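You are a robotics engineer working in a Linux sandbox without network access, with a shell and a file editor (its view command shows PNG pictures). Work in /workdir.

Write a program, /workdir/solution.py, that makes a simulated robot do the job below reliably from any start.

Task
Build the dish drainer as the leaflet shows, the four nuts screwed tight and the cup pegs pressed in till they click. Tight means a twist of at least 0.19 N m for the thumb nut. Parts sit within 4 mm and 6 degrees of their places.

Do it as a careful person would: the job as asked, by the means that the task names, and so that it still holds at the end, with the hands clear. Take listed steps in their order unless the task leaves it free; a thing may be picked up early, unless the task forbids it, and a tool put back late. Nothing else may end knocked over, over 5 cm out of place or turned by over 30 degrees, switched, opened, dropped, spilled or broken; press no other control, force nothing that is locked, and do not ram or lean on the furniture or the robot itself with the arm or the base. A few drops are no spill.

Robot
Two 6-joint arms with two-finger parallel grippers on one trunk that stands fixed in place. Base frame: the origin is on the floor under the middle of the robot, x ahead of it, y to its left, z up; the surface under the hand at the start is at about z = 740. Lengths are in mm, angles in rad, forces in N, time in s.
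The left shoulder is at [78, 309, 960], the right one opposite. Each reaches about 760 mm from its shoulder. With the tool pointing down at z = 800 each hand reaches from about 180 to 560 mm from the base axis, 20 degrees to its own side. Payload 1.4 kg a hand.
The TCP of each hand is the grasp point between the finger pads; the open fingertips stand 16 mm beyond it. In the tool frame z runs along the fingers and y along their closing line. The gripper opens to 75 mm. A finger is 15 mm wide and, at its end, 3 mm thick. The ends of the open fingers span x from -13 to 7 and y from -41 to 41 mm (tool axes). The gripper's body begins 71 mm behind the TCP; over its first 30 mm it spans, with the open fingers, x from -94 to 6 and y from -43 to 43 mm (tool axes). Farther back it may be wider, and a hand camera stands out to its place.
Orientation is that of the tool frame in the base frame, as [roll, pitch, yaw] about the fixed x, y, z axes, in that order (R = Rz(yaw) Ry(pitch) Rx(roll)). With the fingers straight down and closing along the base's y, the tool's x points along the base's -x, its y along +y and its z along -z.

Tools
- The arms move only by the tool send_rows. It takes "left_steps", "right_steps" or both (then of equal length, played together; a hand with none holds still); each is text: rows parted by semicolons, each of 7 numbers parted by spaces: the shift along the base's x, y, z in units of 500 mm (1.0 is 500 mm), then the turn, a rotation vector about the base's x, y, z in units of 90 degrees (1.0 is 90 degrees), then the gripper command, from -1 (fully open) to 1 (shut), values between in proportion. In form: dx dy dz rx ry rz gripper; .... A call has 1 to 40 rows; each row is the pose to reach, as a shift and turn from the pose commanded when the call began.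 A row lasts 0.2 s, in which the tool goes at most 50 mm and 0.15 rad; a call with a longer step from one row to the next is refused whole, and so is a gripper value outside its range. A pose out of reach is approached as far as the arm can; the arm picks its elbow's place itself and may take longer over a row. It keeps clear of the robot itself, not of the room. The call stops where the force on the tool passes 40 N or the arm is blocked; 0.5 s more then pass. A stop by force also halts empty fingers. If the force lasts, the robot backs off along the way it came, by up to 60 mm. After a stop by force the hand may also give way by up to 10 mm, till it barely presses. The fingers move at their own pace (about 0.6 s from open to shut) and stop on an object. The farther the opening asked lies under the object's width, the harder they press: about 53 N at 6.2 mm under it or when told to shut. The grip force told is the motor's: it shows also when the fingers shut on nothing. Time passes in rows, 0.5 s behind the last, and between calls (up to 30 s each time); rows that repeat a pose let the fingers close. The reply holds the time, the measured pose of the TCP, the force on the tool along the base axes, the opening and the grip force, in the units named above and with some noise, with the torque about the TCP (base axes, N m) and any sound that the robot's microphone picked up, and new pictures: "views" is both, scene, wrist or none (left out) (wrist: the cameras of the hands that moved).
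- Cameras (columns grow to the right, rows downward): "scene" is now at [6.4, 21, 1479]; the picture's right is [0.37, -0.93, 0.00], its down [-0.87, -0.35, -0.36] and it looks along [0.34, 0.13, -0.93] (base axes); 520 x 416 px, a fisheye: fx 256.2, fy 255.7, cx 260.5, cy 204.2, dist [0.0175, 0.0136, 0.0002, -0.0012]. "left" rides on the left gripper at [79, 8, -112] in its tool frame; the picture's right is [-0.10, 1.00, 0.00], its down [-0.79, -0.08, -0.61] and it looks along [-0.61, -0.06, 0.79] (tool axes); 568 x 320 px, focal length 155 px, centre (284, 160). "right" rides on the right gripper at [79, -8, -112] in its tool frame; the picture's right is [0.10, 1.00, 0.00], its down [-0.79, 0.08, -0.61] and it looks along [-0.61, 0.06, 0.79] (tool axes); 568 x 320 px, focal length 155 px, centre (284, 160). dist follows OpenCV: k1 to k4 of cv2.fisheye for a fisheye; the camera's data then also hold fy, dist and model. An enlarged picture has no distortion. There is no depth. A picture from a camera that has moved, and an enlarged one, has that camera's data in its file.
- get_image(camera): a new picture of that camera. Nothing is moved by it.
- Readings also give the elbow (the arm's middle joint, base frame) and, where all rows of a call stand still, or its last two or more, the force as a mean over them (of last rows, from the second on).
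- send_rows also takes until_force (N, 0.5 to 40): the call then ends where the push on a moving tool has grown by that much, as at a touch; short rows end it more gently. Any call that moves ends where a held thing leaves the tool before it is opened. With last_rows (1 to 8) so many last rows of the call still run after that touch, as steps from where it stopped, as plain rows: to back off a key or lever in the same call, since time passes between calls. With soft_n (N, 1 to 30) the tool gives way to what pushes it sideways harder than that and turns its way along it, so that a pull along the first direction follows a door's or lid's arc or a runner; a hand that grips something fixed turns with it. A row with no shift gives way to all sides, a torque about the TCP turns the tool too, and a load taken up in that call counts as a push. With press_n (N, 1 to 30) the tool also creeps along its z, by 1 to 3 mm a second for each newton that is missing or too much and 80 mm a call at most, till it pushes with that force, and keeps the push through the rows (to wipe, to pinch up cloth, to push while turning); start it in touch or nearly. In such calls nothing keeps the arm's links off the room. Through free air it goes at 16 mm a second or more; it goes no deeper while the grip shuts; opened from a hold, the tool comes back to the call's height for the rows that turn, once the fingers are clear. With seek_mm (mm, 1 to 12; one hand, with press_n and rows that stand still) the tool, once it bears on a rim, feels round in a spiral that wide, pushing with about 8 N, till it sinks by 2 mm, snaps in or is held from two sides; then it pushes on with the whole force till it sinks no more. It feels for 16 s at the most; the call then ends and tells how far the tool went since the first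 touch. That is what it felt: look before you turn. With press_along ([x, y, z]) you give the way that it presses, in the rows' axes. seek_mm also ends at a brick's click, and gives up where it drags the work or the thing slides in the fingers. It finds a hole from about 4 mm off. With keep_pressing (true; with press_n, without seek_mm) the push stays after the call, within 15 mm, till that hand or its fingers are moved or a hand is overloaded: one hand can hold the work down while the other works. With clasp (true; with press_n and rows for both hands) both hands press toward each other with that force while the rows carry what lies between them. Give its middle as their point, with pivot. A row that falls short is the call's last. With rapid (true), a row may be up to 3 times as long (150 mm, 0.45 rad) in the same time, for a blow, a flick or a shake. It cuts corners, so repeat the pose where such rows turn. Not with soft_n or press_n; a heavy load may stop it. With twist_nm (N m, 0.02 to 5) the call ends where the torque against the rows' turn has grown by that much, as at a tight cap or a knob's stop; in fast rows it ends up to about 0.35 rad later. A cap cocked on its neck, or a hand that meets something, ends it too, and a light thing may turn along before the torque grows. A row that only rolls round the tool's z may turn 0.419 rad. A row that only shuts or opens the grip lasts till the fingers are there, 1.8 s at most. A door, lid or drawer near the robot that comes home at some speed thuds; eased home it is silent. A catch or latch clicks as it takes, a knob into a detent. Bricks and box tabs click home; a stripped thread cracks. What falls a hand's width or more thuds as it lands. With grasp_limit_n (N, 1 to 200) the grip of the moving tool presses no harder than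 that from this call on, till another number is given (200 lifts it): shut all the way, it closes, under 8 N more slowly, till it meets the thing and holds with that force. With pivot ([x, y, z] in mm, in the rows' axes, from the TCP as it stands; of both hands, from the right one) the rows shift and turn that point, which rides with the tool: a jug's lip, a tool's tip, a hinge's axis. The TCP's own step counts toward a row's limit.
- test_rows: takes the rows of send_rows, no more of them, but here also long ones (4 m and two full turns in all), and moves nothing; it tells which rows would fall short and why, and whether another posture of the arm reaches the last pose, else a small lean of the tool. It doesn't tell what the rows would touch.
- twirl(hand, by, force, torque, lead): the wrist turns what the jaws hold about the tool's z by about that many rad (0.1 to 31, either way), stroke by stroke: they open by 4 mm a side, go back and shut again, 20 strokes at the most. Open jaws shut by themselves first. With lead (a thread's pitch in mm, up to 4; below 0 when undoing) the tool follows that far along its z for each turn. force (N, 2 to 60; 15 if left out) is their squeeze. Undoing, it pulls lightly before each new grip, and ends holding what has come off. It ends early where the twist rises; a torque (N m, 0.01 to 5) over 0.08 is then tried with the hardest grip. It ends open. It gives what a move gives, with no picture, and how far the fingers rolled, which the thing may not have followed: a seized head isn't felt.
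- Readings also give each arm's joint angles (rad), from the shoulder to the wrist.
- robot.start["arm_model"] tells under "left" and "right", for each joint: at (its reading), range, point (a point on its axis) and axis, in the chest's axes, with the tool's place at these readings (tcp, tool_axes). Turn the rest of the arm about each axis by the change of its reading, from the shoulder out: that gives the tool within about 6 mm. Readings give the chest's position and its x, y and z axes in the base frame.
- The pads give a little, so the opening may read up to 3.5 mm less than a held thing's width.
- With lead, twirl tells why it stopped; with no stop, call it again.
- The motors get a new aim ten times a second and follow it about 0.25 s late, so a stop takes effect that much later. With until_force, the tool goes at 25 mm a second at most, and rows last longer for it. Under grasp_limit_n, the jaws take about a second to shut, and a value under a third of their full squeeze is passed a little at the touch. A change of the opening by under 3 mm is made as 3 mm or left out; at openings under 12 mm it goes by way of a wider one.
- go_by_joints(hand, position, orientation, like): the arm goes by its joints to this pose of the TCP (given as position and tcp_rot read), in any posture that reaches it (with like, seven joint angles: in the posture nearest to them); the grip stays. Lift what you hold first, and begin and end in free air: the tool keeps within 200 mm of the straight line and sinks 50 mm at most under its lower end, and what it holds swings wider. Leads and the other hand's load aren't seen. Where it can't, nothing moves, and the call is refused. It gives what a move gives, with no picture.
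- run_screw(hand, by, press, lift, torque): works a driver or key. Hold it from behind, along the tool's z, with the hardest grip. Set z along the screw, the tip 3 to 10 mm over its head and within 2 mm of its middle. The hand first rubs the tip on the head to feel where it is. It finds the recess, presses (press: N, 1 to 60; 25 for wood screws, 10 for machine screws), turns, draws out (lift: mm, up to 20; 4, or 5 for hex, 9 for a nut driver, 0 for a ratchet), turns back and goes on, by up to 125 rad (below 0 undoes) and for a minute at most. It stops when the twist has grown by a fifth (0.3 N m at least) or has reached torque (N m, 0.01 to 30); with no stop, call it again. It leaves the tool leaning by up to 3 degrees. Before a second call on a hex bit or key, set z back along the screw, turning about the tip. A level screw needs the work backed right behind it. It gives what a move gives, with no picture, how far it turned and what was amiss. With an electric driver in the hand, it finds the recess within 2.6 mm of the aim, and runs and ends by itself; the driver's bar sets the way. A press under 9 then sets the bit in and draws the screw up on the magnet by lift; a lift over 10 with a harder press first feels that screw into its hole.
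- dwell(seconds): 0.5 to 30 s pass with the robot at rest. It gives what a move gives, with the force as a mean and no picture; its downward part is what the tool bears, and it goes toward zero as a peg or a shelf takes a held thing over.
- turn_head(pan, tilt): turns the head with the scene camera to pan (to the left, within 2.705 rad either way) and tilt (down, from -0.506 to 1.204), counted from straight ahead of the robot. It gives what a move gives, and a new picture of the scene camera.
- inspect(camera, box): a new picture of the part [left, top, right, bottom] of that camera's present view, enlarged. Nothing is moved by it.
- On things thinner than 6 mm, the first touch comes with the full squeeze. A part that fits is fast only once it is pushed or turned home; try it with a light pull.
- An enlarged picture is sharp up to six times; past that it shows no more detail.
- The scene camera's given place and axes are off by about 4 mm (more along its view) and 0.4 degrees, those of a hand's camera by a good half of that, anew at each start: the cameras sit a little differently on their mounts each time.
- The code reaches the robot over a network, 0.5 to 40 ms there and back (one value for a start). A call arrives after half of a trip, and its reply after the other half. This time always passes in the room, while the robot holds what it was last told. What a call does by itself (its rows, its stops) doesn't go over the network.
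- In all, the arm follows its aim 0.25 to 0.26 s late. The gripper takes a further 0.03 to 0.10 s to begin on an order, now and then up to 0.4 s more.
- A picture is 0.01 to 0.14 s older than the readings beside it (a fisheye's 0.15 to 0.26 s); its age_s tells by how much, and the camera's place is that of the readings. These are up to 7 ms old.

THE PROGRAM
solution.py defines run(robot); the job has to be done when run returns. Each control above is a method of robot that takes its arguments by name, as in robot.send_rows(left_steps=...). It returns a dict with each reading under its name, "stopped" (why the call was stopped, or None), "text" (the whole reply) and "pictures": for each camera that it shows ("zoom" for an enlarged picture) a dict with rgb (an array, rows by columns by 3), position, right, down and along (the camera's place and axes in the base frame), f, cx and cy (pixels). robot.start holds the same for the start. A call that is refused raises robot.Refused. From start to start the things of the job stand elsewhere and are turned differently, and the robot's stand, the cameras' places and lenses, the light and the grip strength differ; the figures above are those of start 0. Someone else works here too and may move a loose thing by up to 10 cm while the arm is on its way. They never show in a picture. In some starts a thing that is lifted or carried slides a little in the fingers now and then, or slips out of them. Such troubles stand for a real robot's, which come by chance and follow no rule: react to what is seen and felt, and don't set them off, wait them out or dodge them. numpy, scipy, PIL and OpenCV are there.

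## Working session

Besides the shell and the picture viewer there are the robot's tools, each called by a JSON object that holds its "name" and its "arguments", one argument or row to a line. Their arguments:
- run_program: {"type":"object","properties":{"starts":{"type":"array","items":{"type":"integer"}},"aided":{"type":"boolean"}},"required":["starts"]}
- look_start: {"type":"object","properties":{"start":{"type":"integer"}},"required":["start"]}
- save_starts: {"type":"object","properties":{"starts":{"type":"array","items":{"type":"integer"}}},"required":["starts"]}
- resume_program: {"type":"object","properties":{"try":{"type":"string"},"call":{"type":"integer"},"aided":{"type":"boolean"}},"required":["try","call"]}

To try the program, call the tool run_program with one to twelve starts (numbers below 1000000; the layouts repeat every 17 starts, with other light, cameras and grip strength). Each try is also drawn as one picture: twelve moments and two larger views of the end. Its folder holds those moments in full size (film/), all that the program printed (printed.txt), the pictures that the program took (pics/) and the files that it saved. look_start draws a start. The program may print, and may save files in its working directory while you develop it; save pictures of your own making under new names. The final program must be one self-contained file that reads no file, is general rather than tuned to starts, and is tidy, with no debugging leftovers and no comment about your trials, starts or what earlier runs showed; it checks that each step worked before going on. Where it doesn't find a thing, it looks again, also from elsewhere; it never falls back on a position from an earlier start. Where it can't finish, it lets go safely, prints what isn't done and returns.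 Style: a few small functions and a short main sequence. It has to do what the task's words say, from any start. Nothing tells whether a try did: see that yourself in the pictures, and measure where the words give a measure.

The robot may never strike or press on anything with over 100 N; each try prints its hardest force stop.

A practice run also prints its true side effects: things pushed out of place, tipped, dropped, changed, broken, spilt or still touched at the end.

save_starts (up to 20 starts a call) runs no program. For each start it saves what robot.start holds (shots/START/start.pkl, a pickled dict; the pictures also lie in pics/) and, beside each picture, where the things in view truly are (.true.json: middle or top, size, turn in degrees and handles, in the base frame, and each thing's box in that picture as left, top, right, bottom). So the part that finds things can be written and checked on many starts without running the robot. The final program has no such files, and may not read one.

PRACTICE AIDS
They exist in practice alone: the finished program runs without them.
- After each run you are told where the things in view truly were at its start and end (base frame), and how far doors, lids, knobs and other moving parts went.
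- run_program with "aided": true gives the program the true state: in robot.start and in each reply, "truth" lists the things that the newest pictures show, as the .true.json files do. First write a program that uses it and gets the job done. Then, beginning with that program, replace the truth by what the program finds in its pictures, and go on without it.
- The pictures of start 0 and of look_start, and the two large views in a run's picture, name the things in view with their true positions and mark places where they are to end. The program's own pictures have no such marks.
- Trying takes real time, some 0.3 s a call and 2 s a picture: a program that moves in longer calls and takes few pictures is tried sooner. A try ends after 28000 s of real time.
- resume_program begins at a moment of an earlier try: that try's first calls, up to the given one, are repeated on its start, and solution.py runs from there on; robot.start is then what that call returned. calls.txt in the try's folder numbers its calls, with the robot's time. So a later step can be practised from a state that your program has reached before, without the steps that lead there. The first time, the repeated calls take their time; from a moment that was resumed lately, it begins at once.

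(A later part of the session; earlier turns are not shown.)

```bash
cd /workdir && cat dry.py && cat dryall.sh && cat mk.sh && wc -l src/*.py dev3.py
```

```text
import sys,time,traceback
exec(open('lib.py').read())
D=pickle.load(open('v/surveys.pkl','rb')); START=load('021')[0][2]; K=np.ones(6); OUT=[]
V='-v' in sys.argv; FAULT=float(os.environ.get('FAULT',0)); RNG=np.random.default_rng(int(os.environ.get('SEED',0)))
def debug(*a,**k):
    if V and a and not str(a[0]).startswith(' '): print(*a)
    if a and a[0]=='SETBACK': OUT.append('#' if str(a[1])=='#' else f'<<{a[1]} {a[2][3:]}>>')
    if a and a[0]=='plan': OUT.append(f'{(a[3] or "X")[0]}{a[2]:.1f}')
    if a and a[0]=='relay': OUT.append(f'R{a[1]:.1f}')
    if a and a[0]=='shift': OUT.append(('|' if a[2]=='base' else a[2][:4])+(f'S({a[1][0]:.0f},{a[1][1]:.0f}){a[3]:.1f}' if a[1].any() else ''))
    if a and a[0]=='rest': OUT.append(f'~{a[1][:3]}{a[4]:.1f}')
    if a and a[0]=='strokes': OUT.append(f'({a[2][0]:.0f},{a[2][1]-a[2][2]:.0f})')
def snap(*a): pass
_p=print
def print(*a,**k):
    if a[0] not in ('Setback:','The drainer is built.'): _p(*a,**k)
def checkpoint(*a): pass
class Fake:
    Refused=KeyError
    start=START
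def send(self,aims,**o):
    A=[self.aim]+list(aims)
    for a,b in zip(A,A[1:]): assert norm(gap(a,b)[:3])<50 and norm(gap(a,b)[3:])<.15,gap(a,b)
    self.aim=T=aims[-1]; n=self.name; q=joints_for(n,T); assert np.isfinite(q).all()
    w=(1-self.grip)*37.5
    if w<1: w=GRIPS[self.held.kind].width-1 if self.held else 25
    Fake.rows+=len(aims)
    return self.note({n+'_position':T[:3,3],n+'_tcp_rot':Rotation.from_matrix(T[:3,:3]).as_euler('xyz'),n+'_opening':w,n+'_contact_force':[0,0,0],n+'_torque':[0,0,1],n+'_joint angles':np.insert(q,2,0),'stopped':'twist' if 'twist_nm' in o else None,'text':'heard: snap'})
Hand.send=send
def look(world,hand,view,traced,*a):
    if RNG.random()<FAULT: raise Trouble('#')
    return {b:1 for b in traced}
def best_nudge(*a,**k): pass
def note_slide(*a): pass
Hand.view=lambda s:None
def survey(world):
    for h in world.hands: park(world,h)
    if world.table.any() and FAULT: return
    if world.table.any():
        H=Room(world).heights-TABLE_Z; im=np.dstack([np.clip(H*2+60*(H>0),0,255)]*3).astype(np.uint8); im[...,0]=np.where(world.table&(H==0),120,im[...,0])
        cv2.imwrite(f'v/dry{L}.png',im[30:,100:650]); raise SystemError('again')
    for b,T in zip(world.kit,D[L][0]): b.local=T
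    world.lost=set(); P,H,rgb,C,f,c=D[L]; map_table(world,View(dict(rgb=rgb,f=f,cx=c[0]+.5,cy=c[1]+.5),Body('camera',C)))
CALLS=[0]
def calibrate_camera(*a): pass
def calibrate_arm(world,hand):
    hand.sightings=[0]*7
    for p in viewpoints(world,hand,world.base.place,7,(160,220)): travel(world,hand,p)
def lower(hand,floor,*a):
    hand.go(raised(hand.pose,floor-hand.held.place[2])); return 0
for L in [int(a) for a in sys.argv[1:] if a!='-v'] or range(17):
    OUT.clear(); Fake.rows=0; t=time.time()
    try: run(Fake())
    except Exception as e: OUT.append('FAIL '+str(e)+' @'+'>'.join(f.name for f in traceback.extract_tb(e.__traceback__)[2:]))
    print(L,f'{time.time()-t:.0f}s {Fake.rows*.2:.0f}s',*OUT,flush=True) if not FAULT else print(L,OUT.count('#'),*[o for o in OUT if '<<' in o or 'FAIL' in o],flush=True)
export OMP_NUM_THREADS=1; (python dry.py 0 1 2 3 4 5 6 7 8 > /tmp/o1 & python dry.py 9 10 11 12 13 14 15 16 >/tmp/o2; wait; cat /tmp/o1 /tmp/o2)
#!/bin/bash
# mk.sh [RUN CHECKPOINT] : dev build (src/*.py + dev3.py), optionally resuming from a pickled world
( cat src/[a-z]_*.py; cat dev3.py; if [ -n "$1" ]; then echo "def resumed(robot):
    world=restore(robot,'$1','$2'); ${3:-_run(robot,world)}"; fi ) > solution.py
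  159 src/a_geom.py
  152 src/b_shapes.py
  247 src/c_vision.py
  178 src/d_hand.py
  157 src/e_survey.py
  279 src/f_plan.py
  157 src/g_world.py
  410 src/h_skills.py
  150 src/i_main.py
  107 dev3.py
 1996 total
```

```bash
cd /workdir && cat src/a_geom.py src/b_shapes.py src/c_vision.py
```

```text
import collections
import functools
import heapq
import itertools
import re

import cv2
import numpy as np
from scipy import ndimage
from scipy.spatial import ConvexHull
from scipy.spatial.transform import Rotation

TABLE_Z = 740.0
UP = np.array([0.0, 0.0, 1.0])
MM = np.array([1, 1, 1, 100, 100, 100])  # weighs a shift and a turn alike
SIDE = {"left": 1, "right": -1}


class Trouble(Exception):
    """A step did not work out."""


# ---------------------------------------------------------------- poses

def frame(position=(0, 0, 0), rotation=None):
    T = np.eye(4)
    T[:3, 3] = position
    if rotation is not None:
        T[:3, :3] = rotation
    return T


def rot(vector):
    return Rotation.from_rotvec(vector).as_matrix()


def rotvec(matrix):
    return Rotation.from_matrix(matrix[:3, :3]).as_rotvec()


def rx(a):
    c, s = np.cos(a), np.sin(a)
    return np.array([[1, 0, 0], [0, c, -s], [0, s, c]])


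def ry(a):
    c, s = np.cos(a), np.sin(a)
    return np.array([[c, 0, s], [0, 1, 0], [-s, 0, c]])


def rz(a):
    c, s = np.cos(a), np.sin(a)
    return np.array([[c, -s, 0], [s, c, 0], [0, 0, 1]])


def inv(T):
    return frame(-T[:3, :3].T @ T[:3, 3], T[:3, :3].T)


def apply(T, points):
    return np.asarray(points, float) @ T[:3, :3].T + T[:3, 3]


def shifted(T, shift):
    return frame(shift) @ T


def raised(T, height):
    return shifted(T, (0, 0, height))


def turned(T, vector, about):
    R = rot(vector)
    return frame(about + R @ (T[:3, 3] - about), R @ T[:3, :3])


def nudged(T, step):
    """T moved by six numbers along and about its own axes."""
    return T @ frame(step[:3], rot(step[3:]))


def gap(A, B):
    """The six numbers that nudge A to B."""
    D = inv(A) @ B
    return np.r_[D[:3, 3], rotvec(D)]


def on_table(x, y, yaw=0.0):
    return frame((x, y, TABLE_Z), rz(yaw))


def yaw_of(T):
    return np.arctan2(T[1, 0], T[0, 0])


def norm(v):
    return np.linalg.norm(v, axis=-1)


def unit(v):
    return v / np.maximum(norm(v), 1e-9)[..., None]


def wrap(a, period=2 * np.pi):
    return (a + period / 2) % period - period / 2


# ---------------------------------------------------------------- arm kinematics

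UPPER_ARM, FOREARM, FOREARM_BEND = 264.0, np.hypot(245, 60), np.arctan2(60, 245)
WRIST_DROP, WRIST_TO_TCP = 74.0, np.array([44.0, 0.0, 166.3])
JOINT_RANGE = np.array([[-2.58, 3.01], [-1.53, 2.05], [0.035, 3.05], [-1.535, 1.535], [0.035, 3.1], [-2.059, 2.059]])
DOWN = np.diag([-1.0, 1.0, -1.0])


def shoulder(hand):
    return np.array([60.0, 300.0 * SIDE[hand], 960.0])


def chain(hand, q):
    """A point on each joint's axis, the axes, and the tool's pose."""
    s, quarter = SIDE[hand], np.pi / 2
    R1 = rz(-s * q[0])
    R2 = R1 @ ry(q[1])
    R3 = R2 @ ry(q[2] - quarter)
    R4 = R3 @ ry(q[3] - quarter)
    R5 = R4 @ rx(s * (q[4] - quarter))
    R6 = R5 @ rz(s * q[5]) @ DOWN
    points = np.cumsum([shoulder(hand), R1[:, 0] * 20, R2[:, 2] * UPPER_ARM, R3 @ (245, 0, 60),
                        -R4[:, 2] * WRIST_DROP, np.zeros(3)], axis=0)
    axes = np.array([-s * UP, R1[:, 1], R1[:, 1], R1[:, 1], s * R4[:, 0], s * R5[:, 2]])
    return points, axes, frame(points[5] + R6 @ WRIST_TO_TCP, R6)


def joints_for(hand, T):
    """The joint angles, elbow up, that give one or many poses of the tool; not numbers where it is too far."""
    s = SIDE[hand]
    x, y, z = np.moveaxis(T[..., :3, 3] - T[..., :3, :3] @ WRIST_TO_TCP - shoulder(hand), -1, 0)
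    heading, M = np.arctan2(y, x), T[..., :3, :3] @ DOWN
    cos, sin = np.cos(heading)[..., None], np.sin(heading)[..., None]
    ahead, aside = cos * M[..., 0, :] + sin * M[..., 1, :], cos * M[..., 1, :] - sin * M[..., 0, :]
    pitch, roll = np.arctan2(ahead[..., 2], M[..., 2, 2]), -np.arcsin(np.clip(aside[..., 2], -1, 1))
    r, z = np.hypot(x, y) - 20 + WRIST_DROP * np.sin(pitch), z + WRIST_DROP * np.cos(pitch)
    c = (r * r + z * z - UPPER_ARM ** 2 - FOREARM ** 2) / (2 * UPPER_ARM * FOREARM)
    bend = np.arccos(np.where(abs(c) < 1, c, np.nan))
    lift = np.arctan2(r, z) - np.arctan2(FOREARM * np.sin(bend), UPPER_ARM + FOREARM * c)
    elbow = bend + FOREARM_BEND
    return np.stack([-s * heading, lift, elbow, pitch - lift - elbow + np.pi, s * roll + np.pi / 2,
                     s * np.arctan2(aside[..., 0], aside[..., 1])], -1)


def strain(q, margin=0.08):
    """A cost for coming near a joint's limit or a straight elbow; infinite beyond them."""
    room, bend = np.minimum(q - JOINT_RANGE[:, 0], JOINT_RANGE[:, 1] - q), q[..., 2] - FOREARM_BEND
    cost = 10 * (np.maximum(0.3 - room, 0) ** 2).sum(-1) + 5 * np.maximum(0.85 - bend, 0) ** 2
    cost += 30 * np.maximum(0.55 - bend, 0) ** 2
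    return np.where((room.min(-1) > margin) & (bend > 0.22 + margin), cost, np.inf)


# ---------------------------------------------------------------- shapes of the kit (mm, foot at z = 0)

COLOURS = {"table": (165, 152, 128), "tray": (60, 68, 77), "wood": (160, 118, 66), "hole": (38, 26, 14),
           "pit": (22, 25, 28), "teal": (30, 135, 122), "white": (180, 176, 172), "steel": (150, 145, 142),
           "black": (30, 30, 30), "robot": (55, 53, 52), "shade": (112, 108, 100), "chalk": (152, 149, 146)}
PAINT = {name: i for i, name in enumerate(COLOURS)}


class Solid:
    """A convex piece of a part. Its outline is matched in pictures if it is traced."""

    def __init__(self, points, paint, traced=True, bulk=True):
        self.paint, self.traced, self.bulk = PAINT[paint], traced, bulk
        hull = ConvexHull(np.asarray(points, float))
        self.planes, face = np.unique(hull.equations.round(4) + 0.0, axis=0, return_inverse=True)
        face = face.ravel()
        edges = [(*np.delete(hull.simplices[i], k), face[i], face[j]) for i, others in enumerate(hull.neighbors)
                 for k, j in enumerate(others) if i < j and face[i] != face[j]]
        edges = np.array(edges)
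        self.ends, self.faces = hull.points[edges[:, :2]], edges[:, 2:]
        self.corners = hull.points[hull.vertices]
        self.centre = (self.corners.min(0) + self.corners.max(0)) / 2
        self.radius = norm(self.corners - self.centre).max()


def corners(x, y, z):
    return np.array(list(itertools.product(x, y, z)), float)


def lathe(x, y, profile, sides=24):
    """Points of a round body about an upright axis, from (radius, height) pairs."""
    a = np.arange(sides) * 2 * np.pi / sides
    grow = 2 / (1 + np.cos(np.pi / sides))
    return np.vstack([np.c_[x + grow * r * np.cos(a), y + grow * r * np.sin(a), np.full(sides, z)] for r, z in profile])


def spot(x, y, z, radius, paint="hole", traced=True):
    """The mouth of a hole."""
    return Solid(lathe(x, y, [(radius, z - 0.02), (radius, z + 0.02)], 16 if radius < 10 else 36), paint, traced, bulk=False)


def rod(a, b, radius, sides=12):
    a, b = np.array(a, float), np.array(b, float)
    axis = unit(b - a)
    u = unit(np.cross(axis, (1, 0, 0) if abs(axis[0]) < 0.9 else (0, 1, 0)))
    ring = lathe(0, 0, [(radius, 0)], sides) @ np.array([u, np.cross(axis, u), axis])
    return np.vstack([a + ring, b + ring])


def rounded_box(x, y, z, r):
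    steps = [(0, 1, 1), (0.3, 0.3, 1)]
    cuts = {p for step in steps for p in itertools.permutations(step)}
    return np.vstack([corners(*[(lo + r * c, hi - r * c) for (lo, hi), c in zip((x, y, z), cut)]) for cut in cuts])


FLOOR, RIM_TOP, STUD_TOP, SOCKET_TOP, RING_TOP = 8.8, 16.0, 40.3, 24.0, 18.0
RAIL_Y, STUD_X = (78.0, -2.0), 125.0
SOCKETS = [(-110.0, -66.0), (-45.0, -66.0), (20.0, -66.0)]
RING = (100.0, -66.0)
HOOP_X = [-85.0, -51.0, -17.0, 17.0, 51.0, 85.0]
RAIL_HEIGHT, THREAD, HOOP_SPAN = 20.0, 6.2, 80.0
HOLDER_TOP, PEG_HOLDER_TOP = 34.0, 20.0
PLATE_X, PLATE_Z, PLATE_MARGIN = 165.0, (785.0, 840.0), 14.0


def base_shape():
    solids = [Solid(corners((-150, 150), (-110, 110), (0, FLOOR)), "tray", False)]
    for s in (-1, 1):
        solids.append(Solid(corners((-150, 150), (s * 106, s * 110), (0, RIM_TOP)), "tray"))
        solids.append(Solid(corners((s * 146, s * 150), (-110, 110), (0, RIM_TOP)), "tray"))
        for y in RAIL_Y:
            solids.append(Solid(lathe(s * STUD_X, y, [(3, FLOOR), (3, 28)], 12), "tray", False))
            solids.append(Solid(lathe(s * STUD_X, y, [(3, 28), (3, STUD_TOP - 1), (2, STUD_TOP)], 16), "steel"))
    for x, y in SOCKETS:
        solids += [Solid(lathe(x, y, [(11, FLOOR), (11, SOCKET_TOP - 1)]), "tray", False), spot(x, y, SOCKET_TOP - 1, 6.3, "pit")]
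    return solids + [Solid(lathe(*RING, [(33, FLOOR), (33, RING_TOP)]), "tray", False)]


def rail_shape():
    holes = [spot(x, 0, z, 3.4) for x in [-STUD_X, STUD_X] + HOOP_X for z in (0, RAIL_HEIGHT)]
    return [Solid(corners((-140, 140), (-12, 12), (0, RAIL_HEIGHT)), "wood")] + holes


def nut_shape():
    return [Solid(lathe(0, 0, [(12.2, 0), (12.7, 0.6), (12.7, 13.4), (12.2, 14)]), "black")]


def hoop_shape(height, paint):
    solids, wire = [Solid(rounded_box((-6, 6), (-27.6, 27.6), (height - 13, height), 2), paint)], height - 6.5
    for s in (-1, 1):
        y = s * HOOP_SPAN / 2
        bend = [(0, y, wire - 10), (0, y - s * 3, wire - 3), (0, y - s * 10, wire), (0, y - s * 13, wire)]
        solids.append(Solid(rod((0, y, 0), bend[0], 2.5), "steel"))
        solids += [Solid(rod(a, b, 2.5, 6), "steel", False) for a, b in zip(bend, bend[1:])]
    return solids


def peg_shape():
    return [Solid(lathe(0, 0, [(6, 0), (6, 14)]), "wood"), Solid(lathe(0, 0, [(8, 14), (8, 85)]), "wood"),
            Solid(lathe(0, 0, [(8.3, 85), (8.3, 95.5), (4.6, 99.3)]), "teal")]


def pot_shape():
    return [Solid(lathe(0, 0, [(28, 0), (28, 80)], 36), "white"), spot(0, 0, 80, 25.5, "shade")]


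def divider_shape():
    return [Solid(lathe(0, 0, [(23.4, 0), (23.4, 3.7)], 32), "teal"),
            Solid(corners((-20.6, 20.6), (-1.3, 1.3), (3, 73.5)), "teal"),
            Solid(rounded_box((-10.6, 10.6), (-5.7, 5.7), (73.5, 99), 2), "teal")]


def hoop_holder_shape():
    holes = [spot(42 * (i - 2.5), s * HOOP_SPAN / 2, HOLDER_TOP, 3.4, traced=False) for i in range(6) for s in (-1, 1)]
    return [Solid(corners((-125, 125), (-55, 55), (0, HOLDER_TOP)), "wood")] + holes


def peg_holder_shape():
    return [Solid(corners((-80, 80), (-30, 30), (0, PEG_HOLDER_TOP)), "wood")]


def finger_shape(s):
    """One finger, in the tool frame, with its pad at y = 0."""
    sections = [((-3.6, 3.2), 1.5, 16), ((-7, 6), 2.5, 14.8), ((-27, 5.3), 7.6, -11), ((-48.5, 6.3), 24.5, -53),
                ((-40, 5), 12, -22), ((-94, 6), 20, -42), ((-94, 6), 24, -58)]
    cuts = [corners(x, (0, s * thick), (z,)) for x, thick, z in sections]
    return [Solid(np.vstack(cuts[:3]), "robot"), Solid(np.vstack(cuts[2:4]), "robot"), Solid(np.vstack(cuts[4:]), "robot", False)]


def palm_shape():
    """The gripper's body, the wrist behind it and the camera on its rod."""
    return [Solid(corners((-94, 6), (-48, 48), (-85, -55)), "robot", False),
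            Solid(lathe(-44, 0, [(32, -200), (32, -85)], 12), "robot", False),
            Solid(corners((-44, 80), (-12, 12), (-128, -118)), "robot", False),
            Solid(corners((0, 26), (-22, 22), (-13, 13)) @ ry(0.91).T + (80, 0, -113), "robot", False)]


def trunk_shape():
    """The plate that carries the arms, and the arms' feet."""
    feet = [Solid(lathe(*shoulder(hand)[:2], [(72, PLATE_Z[1]), (72, 990)], 12), "robot", False) for hand in SIDE]
    return feet + [Solid(corners((-200, PLATE_X), (-450, 450), PLATE_Z), "robot", False, bulk=False)]


SHAPES = {"base": base_shape(), "rail": rail_shape(), "nut": nut_shape(), "tall hoop": hoop_shape(121, "teal"),
          "low hoop": hoop_shape(86, "chalk"), "peg": peg_shape(), "pot": pot_shape(), "divider": divider_shape(),
          "hoop holder": hoop_holder_shape(), "peg holder": peg_holder_shape(),
          "trunk": trunk_shape(),
          "finger+": finger_shape(1), "finger-": finger_shape(-1), "palm": palm_shape()}
ROUND = ("nut", "peg", "pot")
SLENDER = ("tall hoop", "low hoop", "peg")


# ---------------------------------------------------------------- matching the shapes to pictures

class Body:
    """Something with a pose: on its own, or riding on a parent."""

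    def __init__(self, kind, local, parent=None):
        self.kind, self.solids = kind, SHAPES.get(kind, [])
        self.local, self.parent = local, parent

    @property
    def pose(self):
        return self.local if self.parent is None else self.parent.pose @ self.local

    @property
    def place(self):
        return self.pose[:3, 3]

    def put(self, pose, parent=None):
        self.local, self.parent = (pose if parent is None else inv(parent.pose) @ pose), parent

    def rides_on(self, other):
        return self is other or (self.parent is not None and self.parent.rides_on(other))


def camera_pose(picture):
    axes = np.column_stack([picture["right"], picture["down"], picture["along"]])
    return frame(picture["position"], Rotation.from_matrix(axes).as_matrix())


TINT = np.array([[1 / 3, 1 / 3, 1 / 3], [1.5, 0, -1.5], [-1, 2, -1]])


def tint(rgb):
    """Log brightness and two hue measures, weighted so that shadows count for little."""
    return np.log(np.asarray(rgb, np.float32) + 12) @ TINT.T.astype(np.float32)


PAINT_TINT = tint(list(COLOURS.values()))


class View:
    """A pinhole picture and the body that stands for its camera."""

    def __init__(self, picture, camera):
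        self.camera, self.rgb = camera, picture["rgb"]
        self.f, self.centre = picture["f"], np.array([picture["cx"], picture["cy"]]) - 0.5
        self.size = np.array(self.rgb.shape[1::-1])
        self.smooth = cv2.GaussianBlur(self.rgb.astype(np.float32), (0, 0), 0.7)

    def project(self, points):
        p = apply(inv(self.camera.pose), points)
        return self.centre + self.f * p[..., :2] / np.maximum(p[..., 2:], 1e-3), p[..., 2]

    def rays(self, pixels):
        xy = (np.asarray(pixels, float) - self.centre) / self.f
        return unit(np.concatenate([xy, np.ones_like(xy[..., :1])], -1)) @ self.camera.pose[:3, :3].T

    def at_height(self, pixels, z):
        d, o = self.rays(pixels), self.camera.place
        return o + d * (z - o[2]) / d[..., 2:]

    def holds(self, pixels, margin=2):
        return ((pixels > margin) & (pixels < self.size - 1 - margin)).all(-1)

    def sample(self, pixels):
        p = pixels.astype(np.float32)
        return cv2.remap(self.smooth, p[..., 0], p[..., 1], cv2.INTER_LINEAR, borderMode=cv2.BORDER_REPLICATE)


def cast(bodies, origin, rays):
    """Distance and paint of the first thing that each ray meets."""
    depth, paint = np.full(len(rays), 1e5), np.full(len(rays), PAINT["table"])
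    for body in bodies:
        T = inv(body.pose)
        o, d = apply(T, origin), rays @ T[:3, :3].T
        for solid in body.solids:
            v = solid.centre - o
            near = np.nonzero(v @ v - (d @ v) ** 2 < solid.radius ** 2)[0]
            if not len(near):
                continue
            rate = d[near] @ solid.planes[:, :3].T + 1e-12
            t = -(solid.planes[:, :3] @ o + solid.planes[:, 3]) / rate
            enter, leave = np.where(rate < 0, t, -1e9).max(1), np.where(rate > 0, t, 1e9).min(1)
            hit = (enter < leave) & (enter > 0) & (enter < depth[near])
            depth[near[hit]], paint[near[hit]] = enter[hit], solid.paint
    return depth, paint


def outline(body, view, spacing):
    """Points along the outlines of a body's solids, about spacing pixels apart, with the way the outline runs."""
    T = body.pose
    eye = apply(inv(T), view.camera.place)
    ends, paints = [np.zeros((0, 2, 3))], []
    for solid in body.solids:
        if solid.traced:
            front = (solid.planes[:, :3] @ eye + solid.planes[:, 3] > 0)[solid.faces]
            e = solid.ends[front[:, 0] != front[:, 1]]
            wrong_way = np.cross(e[:, 1] - e[:, 0], e[:, 0] - eye) @ (solid.centre - eye) > 0
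            e[wrong_way] = e[wrong_way, ::-1]
            ends.append(e)
            paints += [solid.paint] * len(e)
    ends = np.concatenate(ends)
    run = ends[:, 1] - ends[:, 0]
    length = np.cumsum(np.r_[0, norm(run) * view.f / norm(ends.mean(1) - eye) / spacing])
    marks = np.arange(0.5, length[-1])
    i = np.searchsorted(length, marks) - 1
    points = ends[i, 0] + run[i] * ((marks - length[i]) / np.diff(length)[i])[:, None]
    return apply(T, points), unit(run[i]) @ T[:3, :3].T, np.array(paints, int)[i]


class Edges:
    """The stretches of a body's outline that a view should show, and the change of colour across each."""

    def __init__(self, body, view, scene, spacing=4.0):
        self.body, self.view = body, view
        points, run, paint = outline(body, view, spacing)
        pixels, depth = view.project(points)
        keep = (depth > 20) & view.holds(pixels)
        points, run, paint, pixels = points[keep], run[keep], paint[keep], pixels[keep]
        across = unit(view.project(points + 0.2 * run)[0] - pixels)[:, ::-1] * (1, -1)
        eye = view.camera.place
        depth, seen = cast(scene, eye, view.rays(np.vstack([pixels + k * across for k in (-0.5, 0.5, 2.5)])))
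        depth, seen, distance = depth.reshape(3, -1), seen.reshape(3, -1), norm(points - eye)
        keep = ((seen[0] == paint) & (seen[1] != paint) & (seen[1] == seen[2]) & (depth[0] > distance - 12)
                & (depth[1] > distance - 2.5 * distance / view.f - 1))
        change = PAINT_TINT[seen[1]] - PAINT_TINT[paint]
        keep &= norm(change) > 0.3
        self.points, self.across, self.change = apply(inv(body.pose), points[keep]), across[keep], change[keep]
        self.per_mm = view.f / distance[keep]

    def pixels(self):
        return self.view.project(apply(self.body.pose, self.points))[0]

    def responses(self, reach):
        """How well the picture shows the expected change of colour, at offsets across the outline."""
        offsets = np.arange(-reach - 2, reach + 2.5)
        self.start = self.pixels()
        self.colours = self.view.sample(self.start[:, None] + offsets[:, None] * self.across[:, None])
        tints = tint(self.colours)
        step = tints[:, 2:] - tints[:, :-2]
        along = np.einsum("nkc,nc->nk", step, unit(self.change))
        return along * np.clip(along / (norm(step) + 1e-3), 0, 1) / norm(self.change)[:, None]

    def match(self, reach):
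        """Finds the picture's edge near each point, to a fraction of a pixel."""
        if not len(self.points):
            self.found, self.good = np.zeros((0, 2)), np.zeros(0, bool)
            return
        response = self.responses(reach)
        inner, rows = response[:, 1:-1], np.arange(len(response))
        peak = (inner >= response[:, :-2]) & (inner >= response[:, 2:])
        score = np.where(peak, np.minimum(inner, 0.5), 0) / (1 + (np.arange(-reach, reach + 1) / (reach + 1)) ** 2)
        k = score.argmax(1)
        near = self.colours[rows[:, None], k[:, None] + np.arange(5)]
        rise = np.maximum(np.einsum("nkc,nc->nk", np.diff(near, axis=1), unit(near[:, 4] - near[:, 0])), 0) ** 2
        offset = k - reach + rise @ np.arange(-1.5, 2) / (rise.sum(1) + 1e-6)
        self.found, self.good = self.start + offset[:, None] * self.across, score[rows, k] > 0.1

    def misses(self):
        return ((self.found - self.pixels()) * self.across).sum(1)

    def slopes(self, body):
        """How the points move across the outline, in pixels, when a body is nudged."""
        sign = self.body.rides_on(body) - self.view.camera.rides_on(body)
        if not sign:
            return np.zeros((len(self.points), 6))
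        world, C, B = apply(self.body.pose, self.points), self.view.camera.pose, body.pose
        p = apply(inv(C), world)
        push = np.c_[self.across, -(self.across * p[:, :2]).sum(1) / p[:, 2]] * (self.view.f / p[:, 2:])
        push = sign * push @ C[:3, :3].T @ B[:3, :3]
        return np.c_[push, np.cross(apply(inv(B), world), push)]


def best_nudge(view, traced, body, steps, scene, blur=1.5, spacing=4.0):
    """Moves a body by that one of the steps which lays the outlines best on the view's edges.
    An outline counts the more, the farther the steps move it."""
    edges = [Edges(b, view, scene, spacing) for b in traced]
    points = np.vstack([apply(e.body.pose, e.points) for e in edges])
    across, change = np.vstack([e.across for e in edges]), np.vstack([e.change for e in edges])
    if len(points) < 6:
        return
    tints = cv2.GaussianBlur(tint(view.rgb), (0, 0), blur)
    slope = np.concatenate(np.gradient(tints, axis=(1, 0)), axis=2) * 2.5 * blur
    moves = np.tile(np.eye(4), (len(steps), 1, 1))
    moves[:, :3, :3], moves[:, :3, 3] = rot(steps[:, 3:]), steps[:, :3]
    moves = body.pose @ moves @ inv(body.pose)
    to_camera = inv(view.camera.pose) @ (np.linalg.inv(moves) if view.camera.rides_on(body) else moves)
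    p = points @ to_camera[:, :3, :3].transpose(0, 2, 1) + to_camera[:, None, :3, 3]
    pixels = view.centre + view.f * p[..., :2] / np.maximum(p[..., 2:], 1)
    u, v = np.moveaxis(np.clip(pixels.round(), 0, view.size - 1).astype(int), -1, 0)
    want = (across[:, :, None] * change[:, None] / norm(change)[:, None, None] ** 2).reshape(-1, 6)
    travel = np.ptp((pixels * across).sum(-1), axis=0)
    weight = np.minimum(travel, 0.6 * np.percentile(travel, 97)) ** 2
    score = (np.clip(np.einsum("snk,nk->sn", slope[v, u], want), -0.2, 0.6) * view.holds(pixels)) @ weight
    score *= 1 - 0.04 * norm(steps / (abs(steps).max(0) + 1e-9))
    body.local = nudged(body.local, steps[score.argmax()])


def lattice(*spans):
    """Steps on a grid: for each of the six numbers (reach, count), or 0."""
    return np.array(list(itertools.product(*[np.linspace(-s[0], s[0], s[1]) if s else [0.0] for s in spans])))


SNUG = (0.3, 0.3, 0.3, 1e-3, 1e-3, 1e-3)


def loose(body, *spreads):
    """Says how far (mm and rad, in its own axes) a body may lie from where it is now believed to be."""
    return body, body.local, np.ravel(spreads)


def fit(views, traced, slack, scene, reaches=(6, 3, 2), spacing=4.0):
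    """Moves the loose bodies in slack till the outlines of the traced bodies lie on the edges in the views.
    Each outline may also be a little too wide or narrow. Returns the share of each that was found,
    and how firmly the pictures fix the first loose body."""
    free, believed, spreads = zip(*slack)
    stiffness = 1 / np.maximum(np.concatenate([*spreads, [0.25] * len(traced)]), 1e-6) ** 2
    for reach in reaches:
        edges = [Edges(body, view, scene, spacing) for view in views for body in traced]
        spans = [round(reach * np.sqrt(max(e.per_mm.sum() / (len(e.points) + 1), 1))) for e in edges]
        for e, span in zip(edges, spans):
            e.match(span)
        spans = np.repeat(spans, [len(e.points) for e in edges])
        good = np.concatenate([e.good for e in edges])
        rough = np.concatenate([0.5 + 0.15 * e.per_mm for e in edges])
        for width in np.maximum(spans * np.array([[0.6], [0.4], [0.25], [0.15]]), rough):
            miss = np.concatenate([e.misses() for e in edges])
            J = np.vstack([np.column_stack([e.slopes(b) for b in free] + [e.per_mm * (e.body is b) for b in traced])
                           for e in edges])
            weighted = J.T * (good * 0.12 / rough ** 2 / (1 + (miss / width) ** 2) ** 2)
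            pull = np.concatenate([gap(body.local, T) for body, T in zip(free, believed)] + [np.zeros(len(traced))])
            step = np.linalg.solve(weighted @ J + np.diag(stiffness), weighted @ miss + stiffness * pull)
            for body, part in zip(free, step[:-len(traced)].reshape(-1, 6)):
                body.local = nudged(body.local, part)
    share = {}
    for body in traced:
        hits = np.concatenate([e.good & (abs(e.misses()) < 1 + 0.5 * e.per_mm) for e in edges if e.body is body])
        share[body] = hits.sum() / max(len(hits), 8)
    return share, (weighted @ J)[:6, :6]


def support(view, body, pose, scene):
    """The share of a body's outline that a view shows, if the body is taken to be at about that pose."""
    trial = Body(body.kind, pose)
    return fit([view], [trial], [loose(trial, SNUG)], [trial if b is body else b for b in scene], (2,), 2)[0][trial]
```

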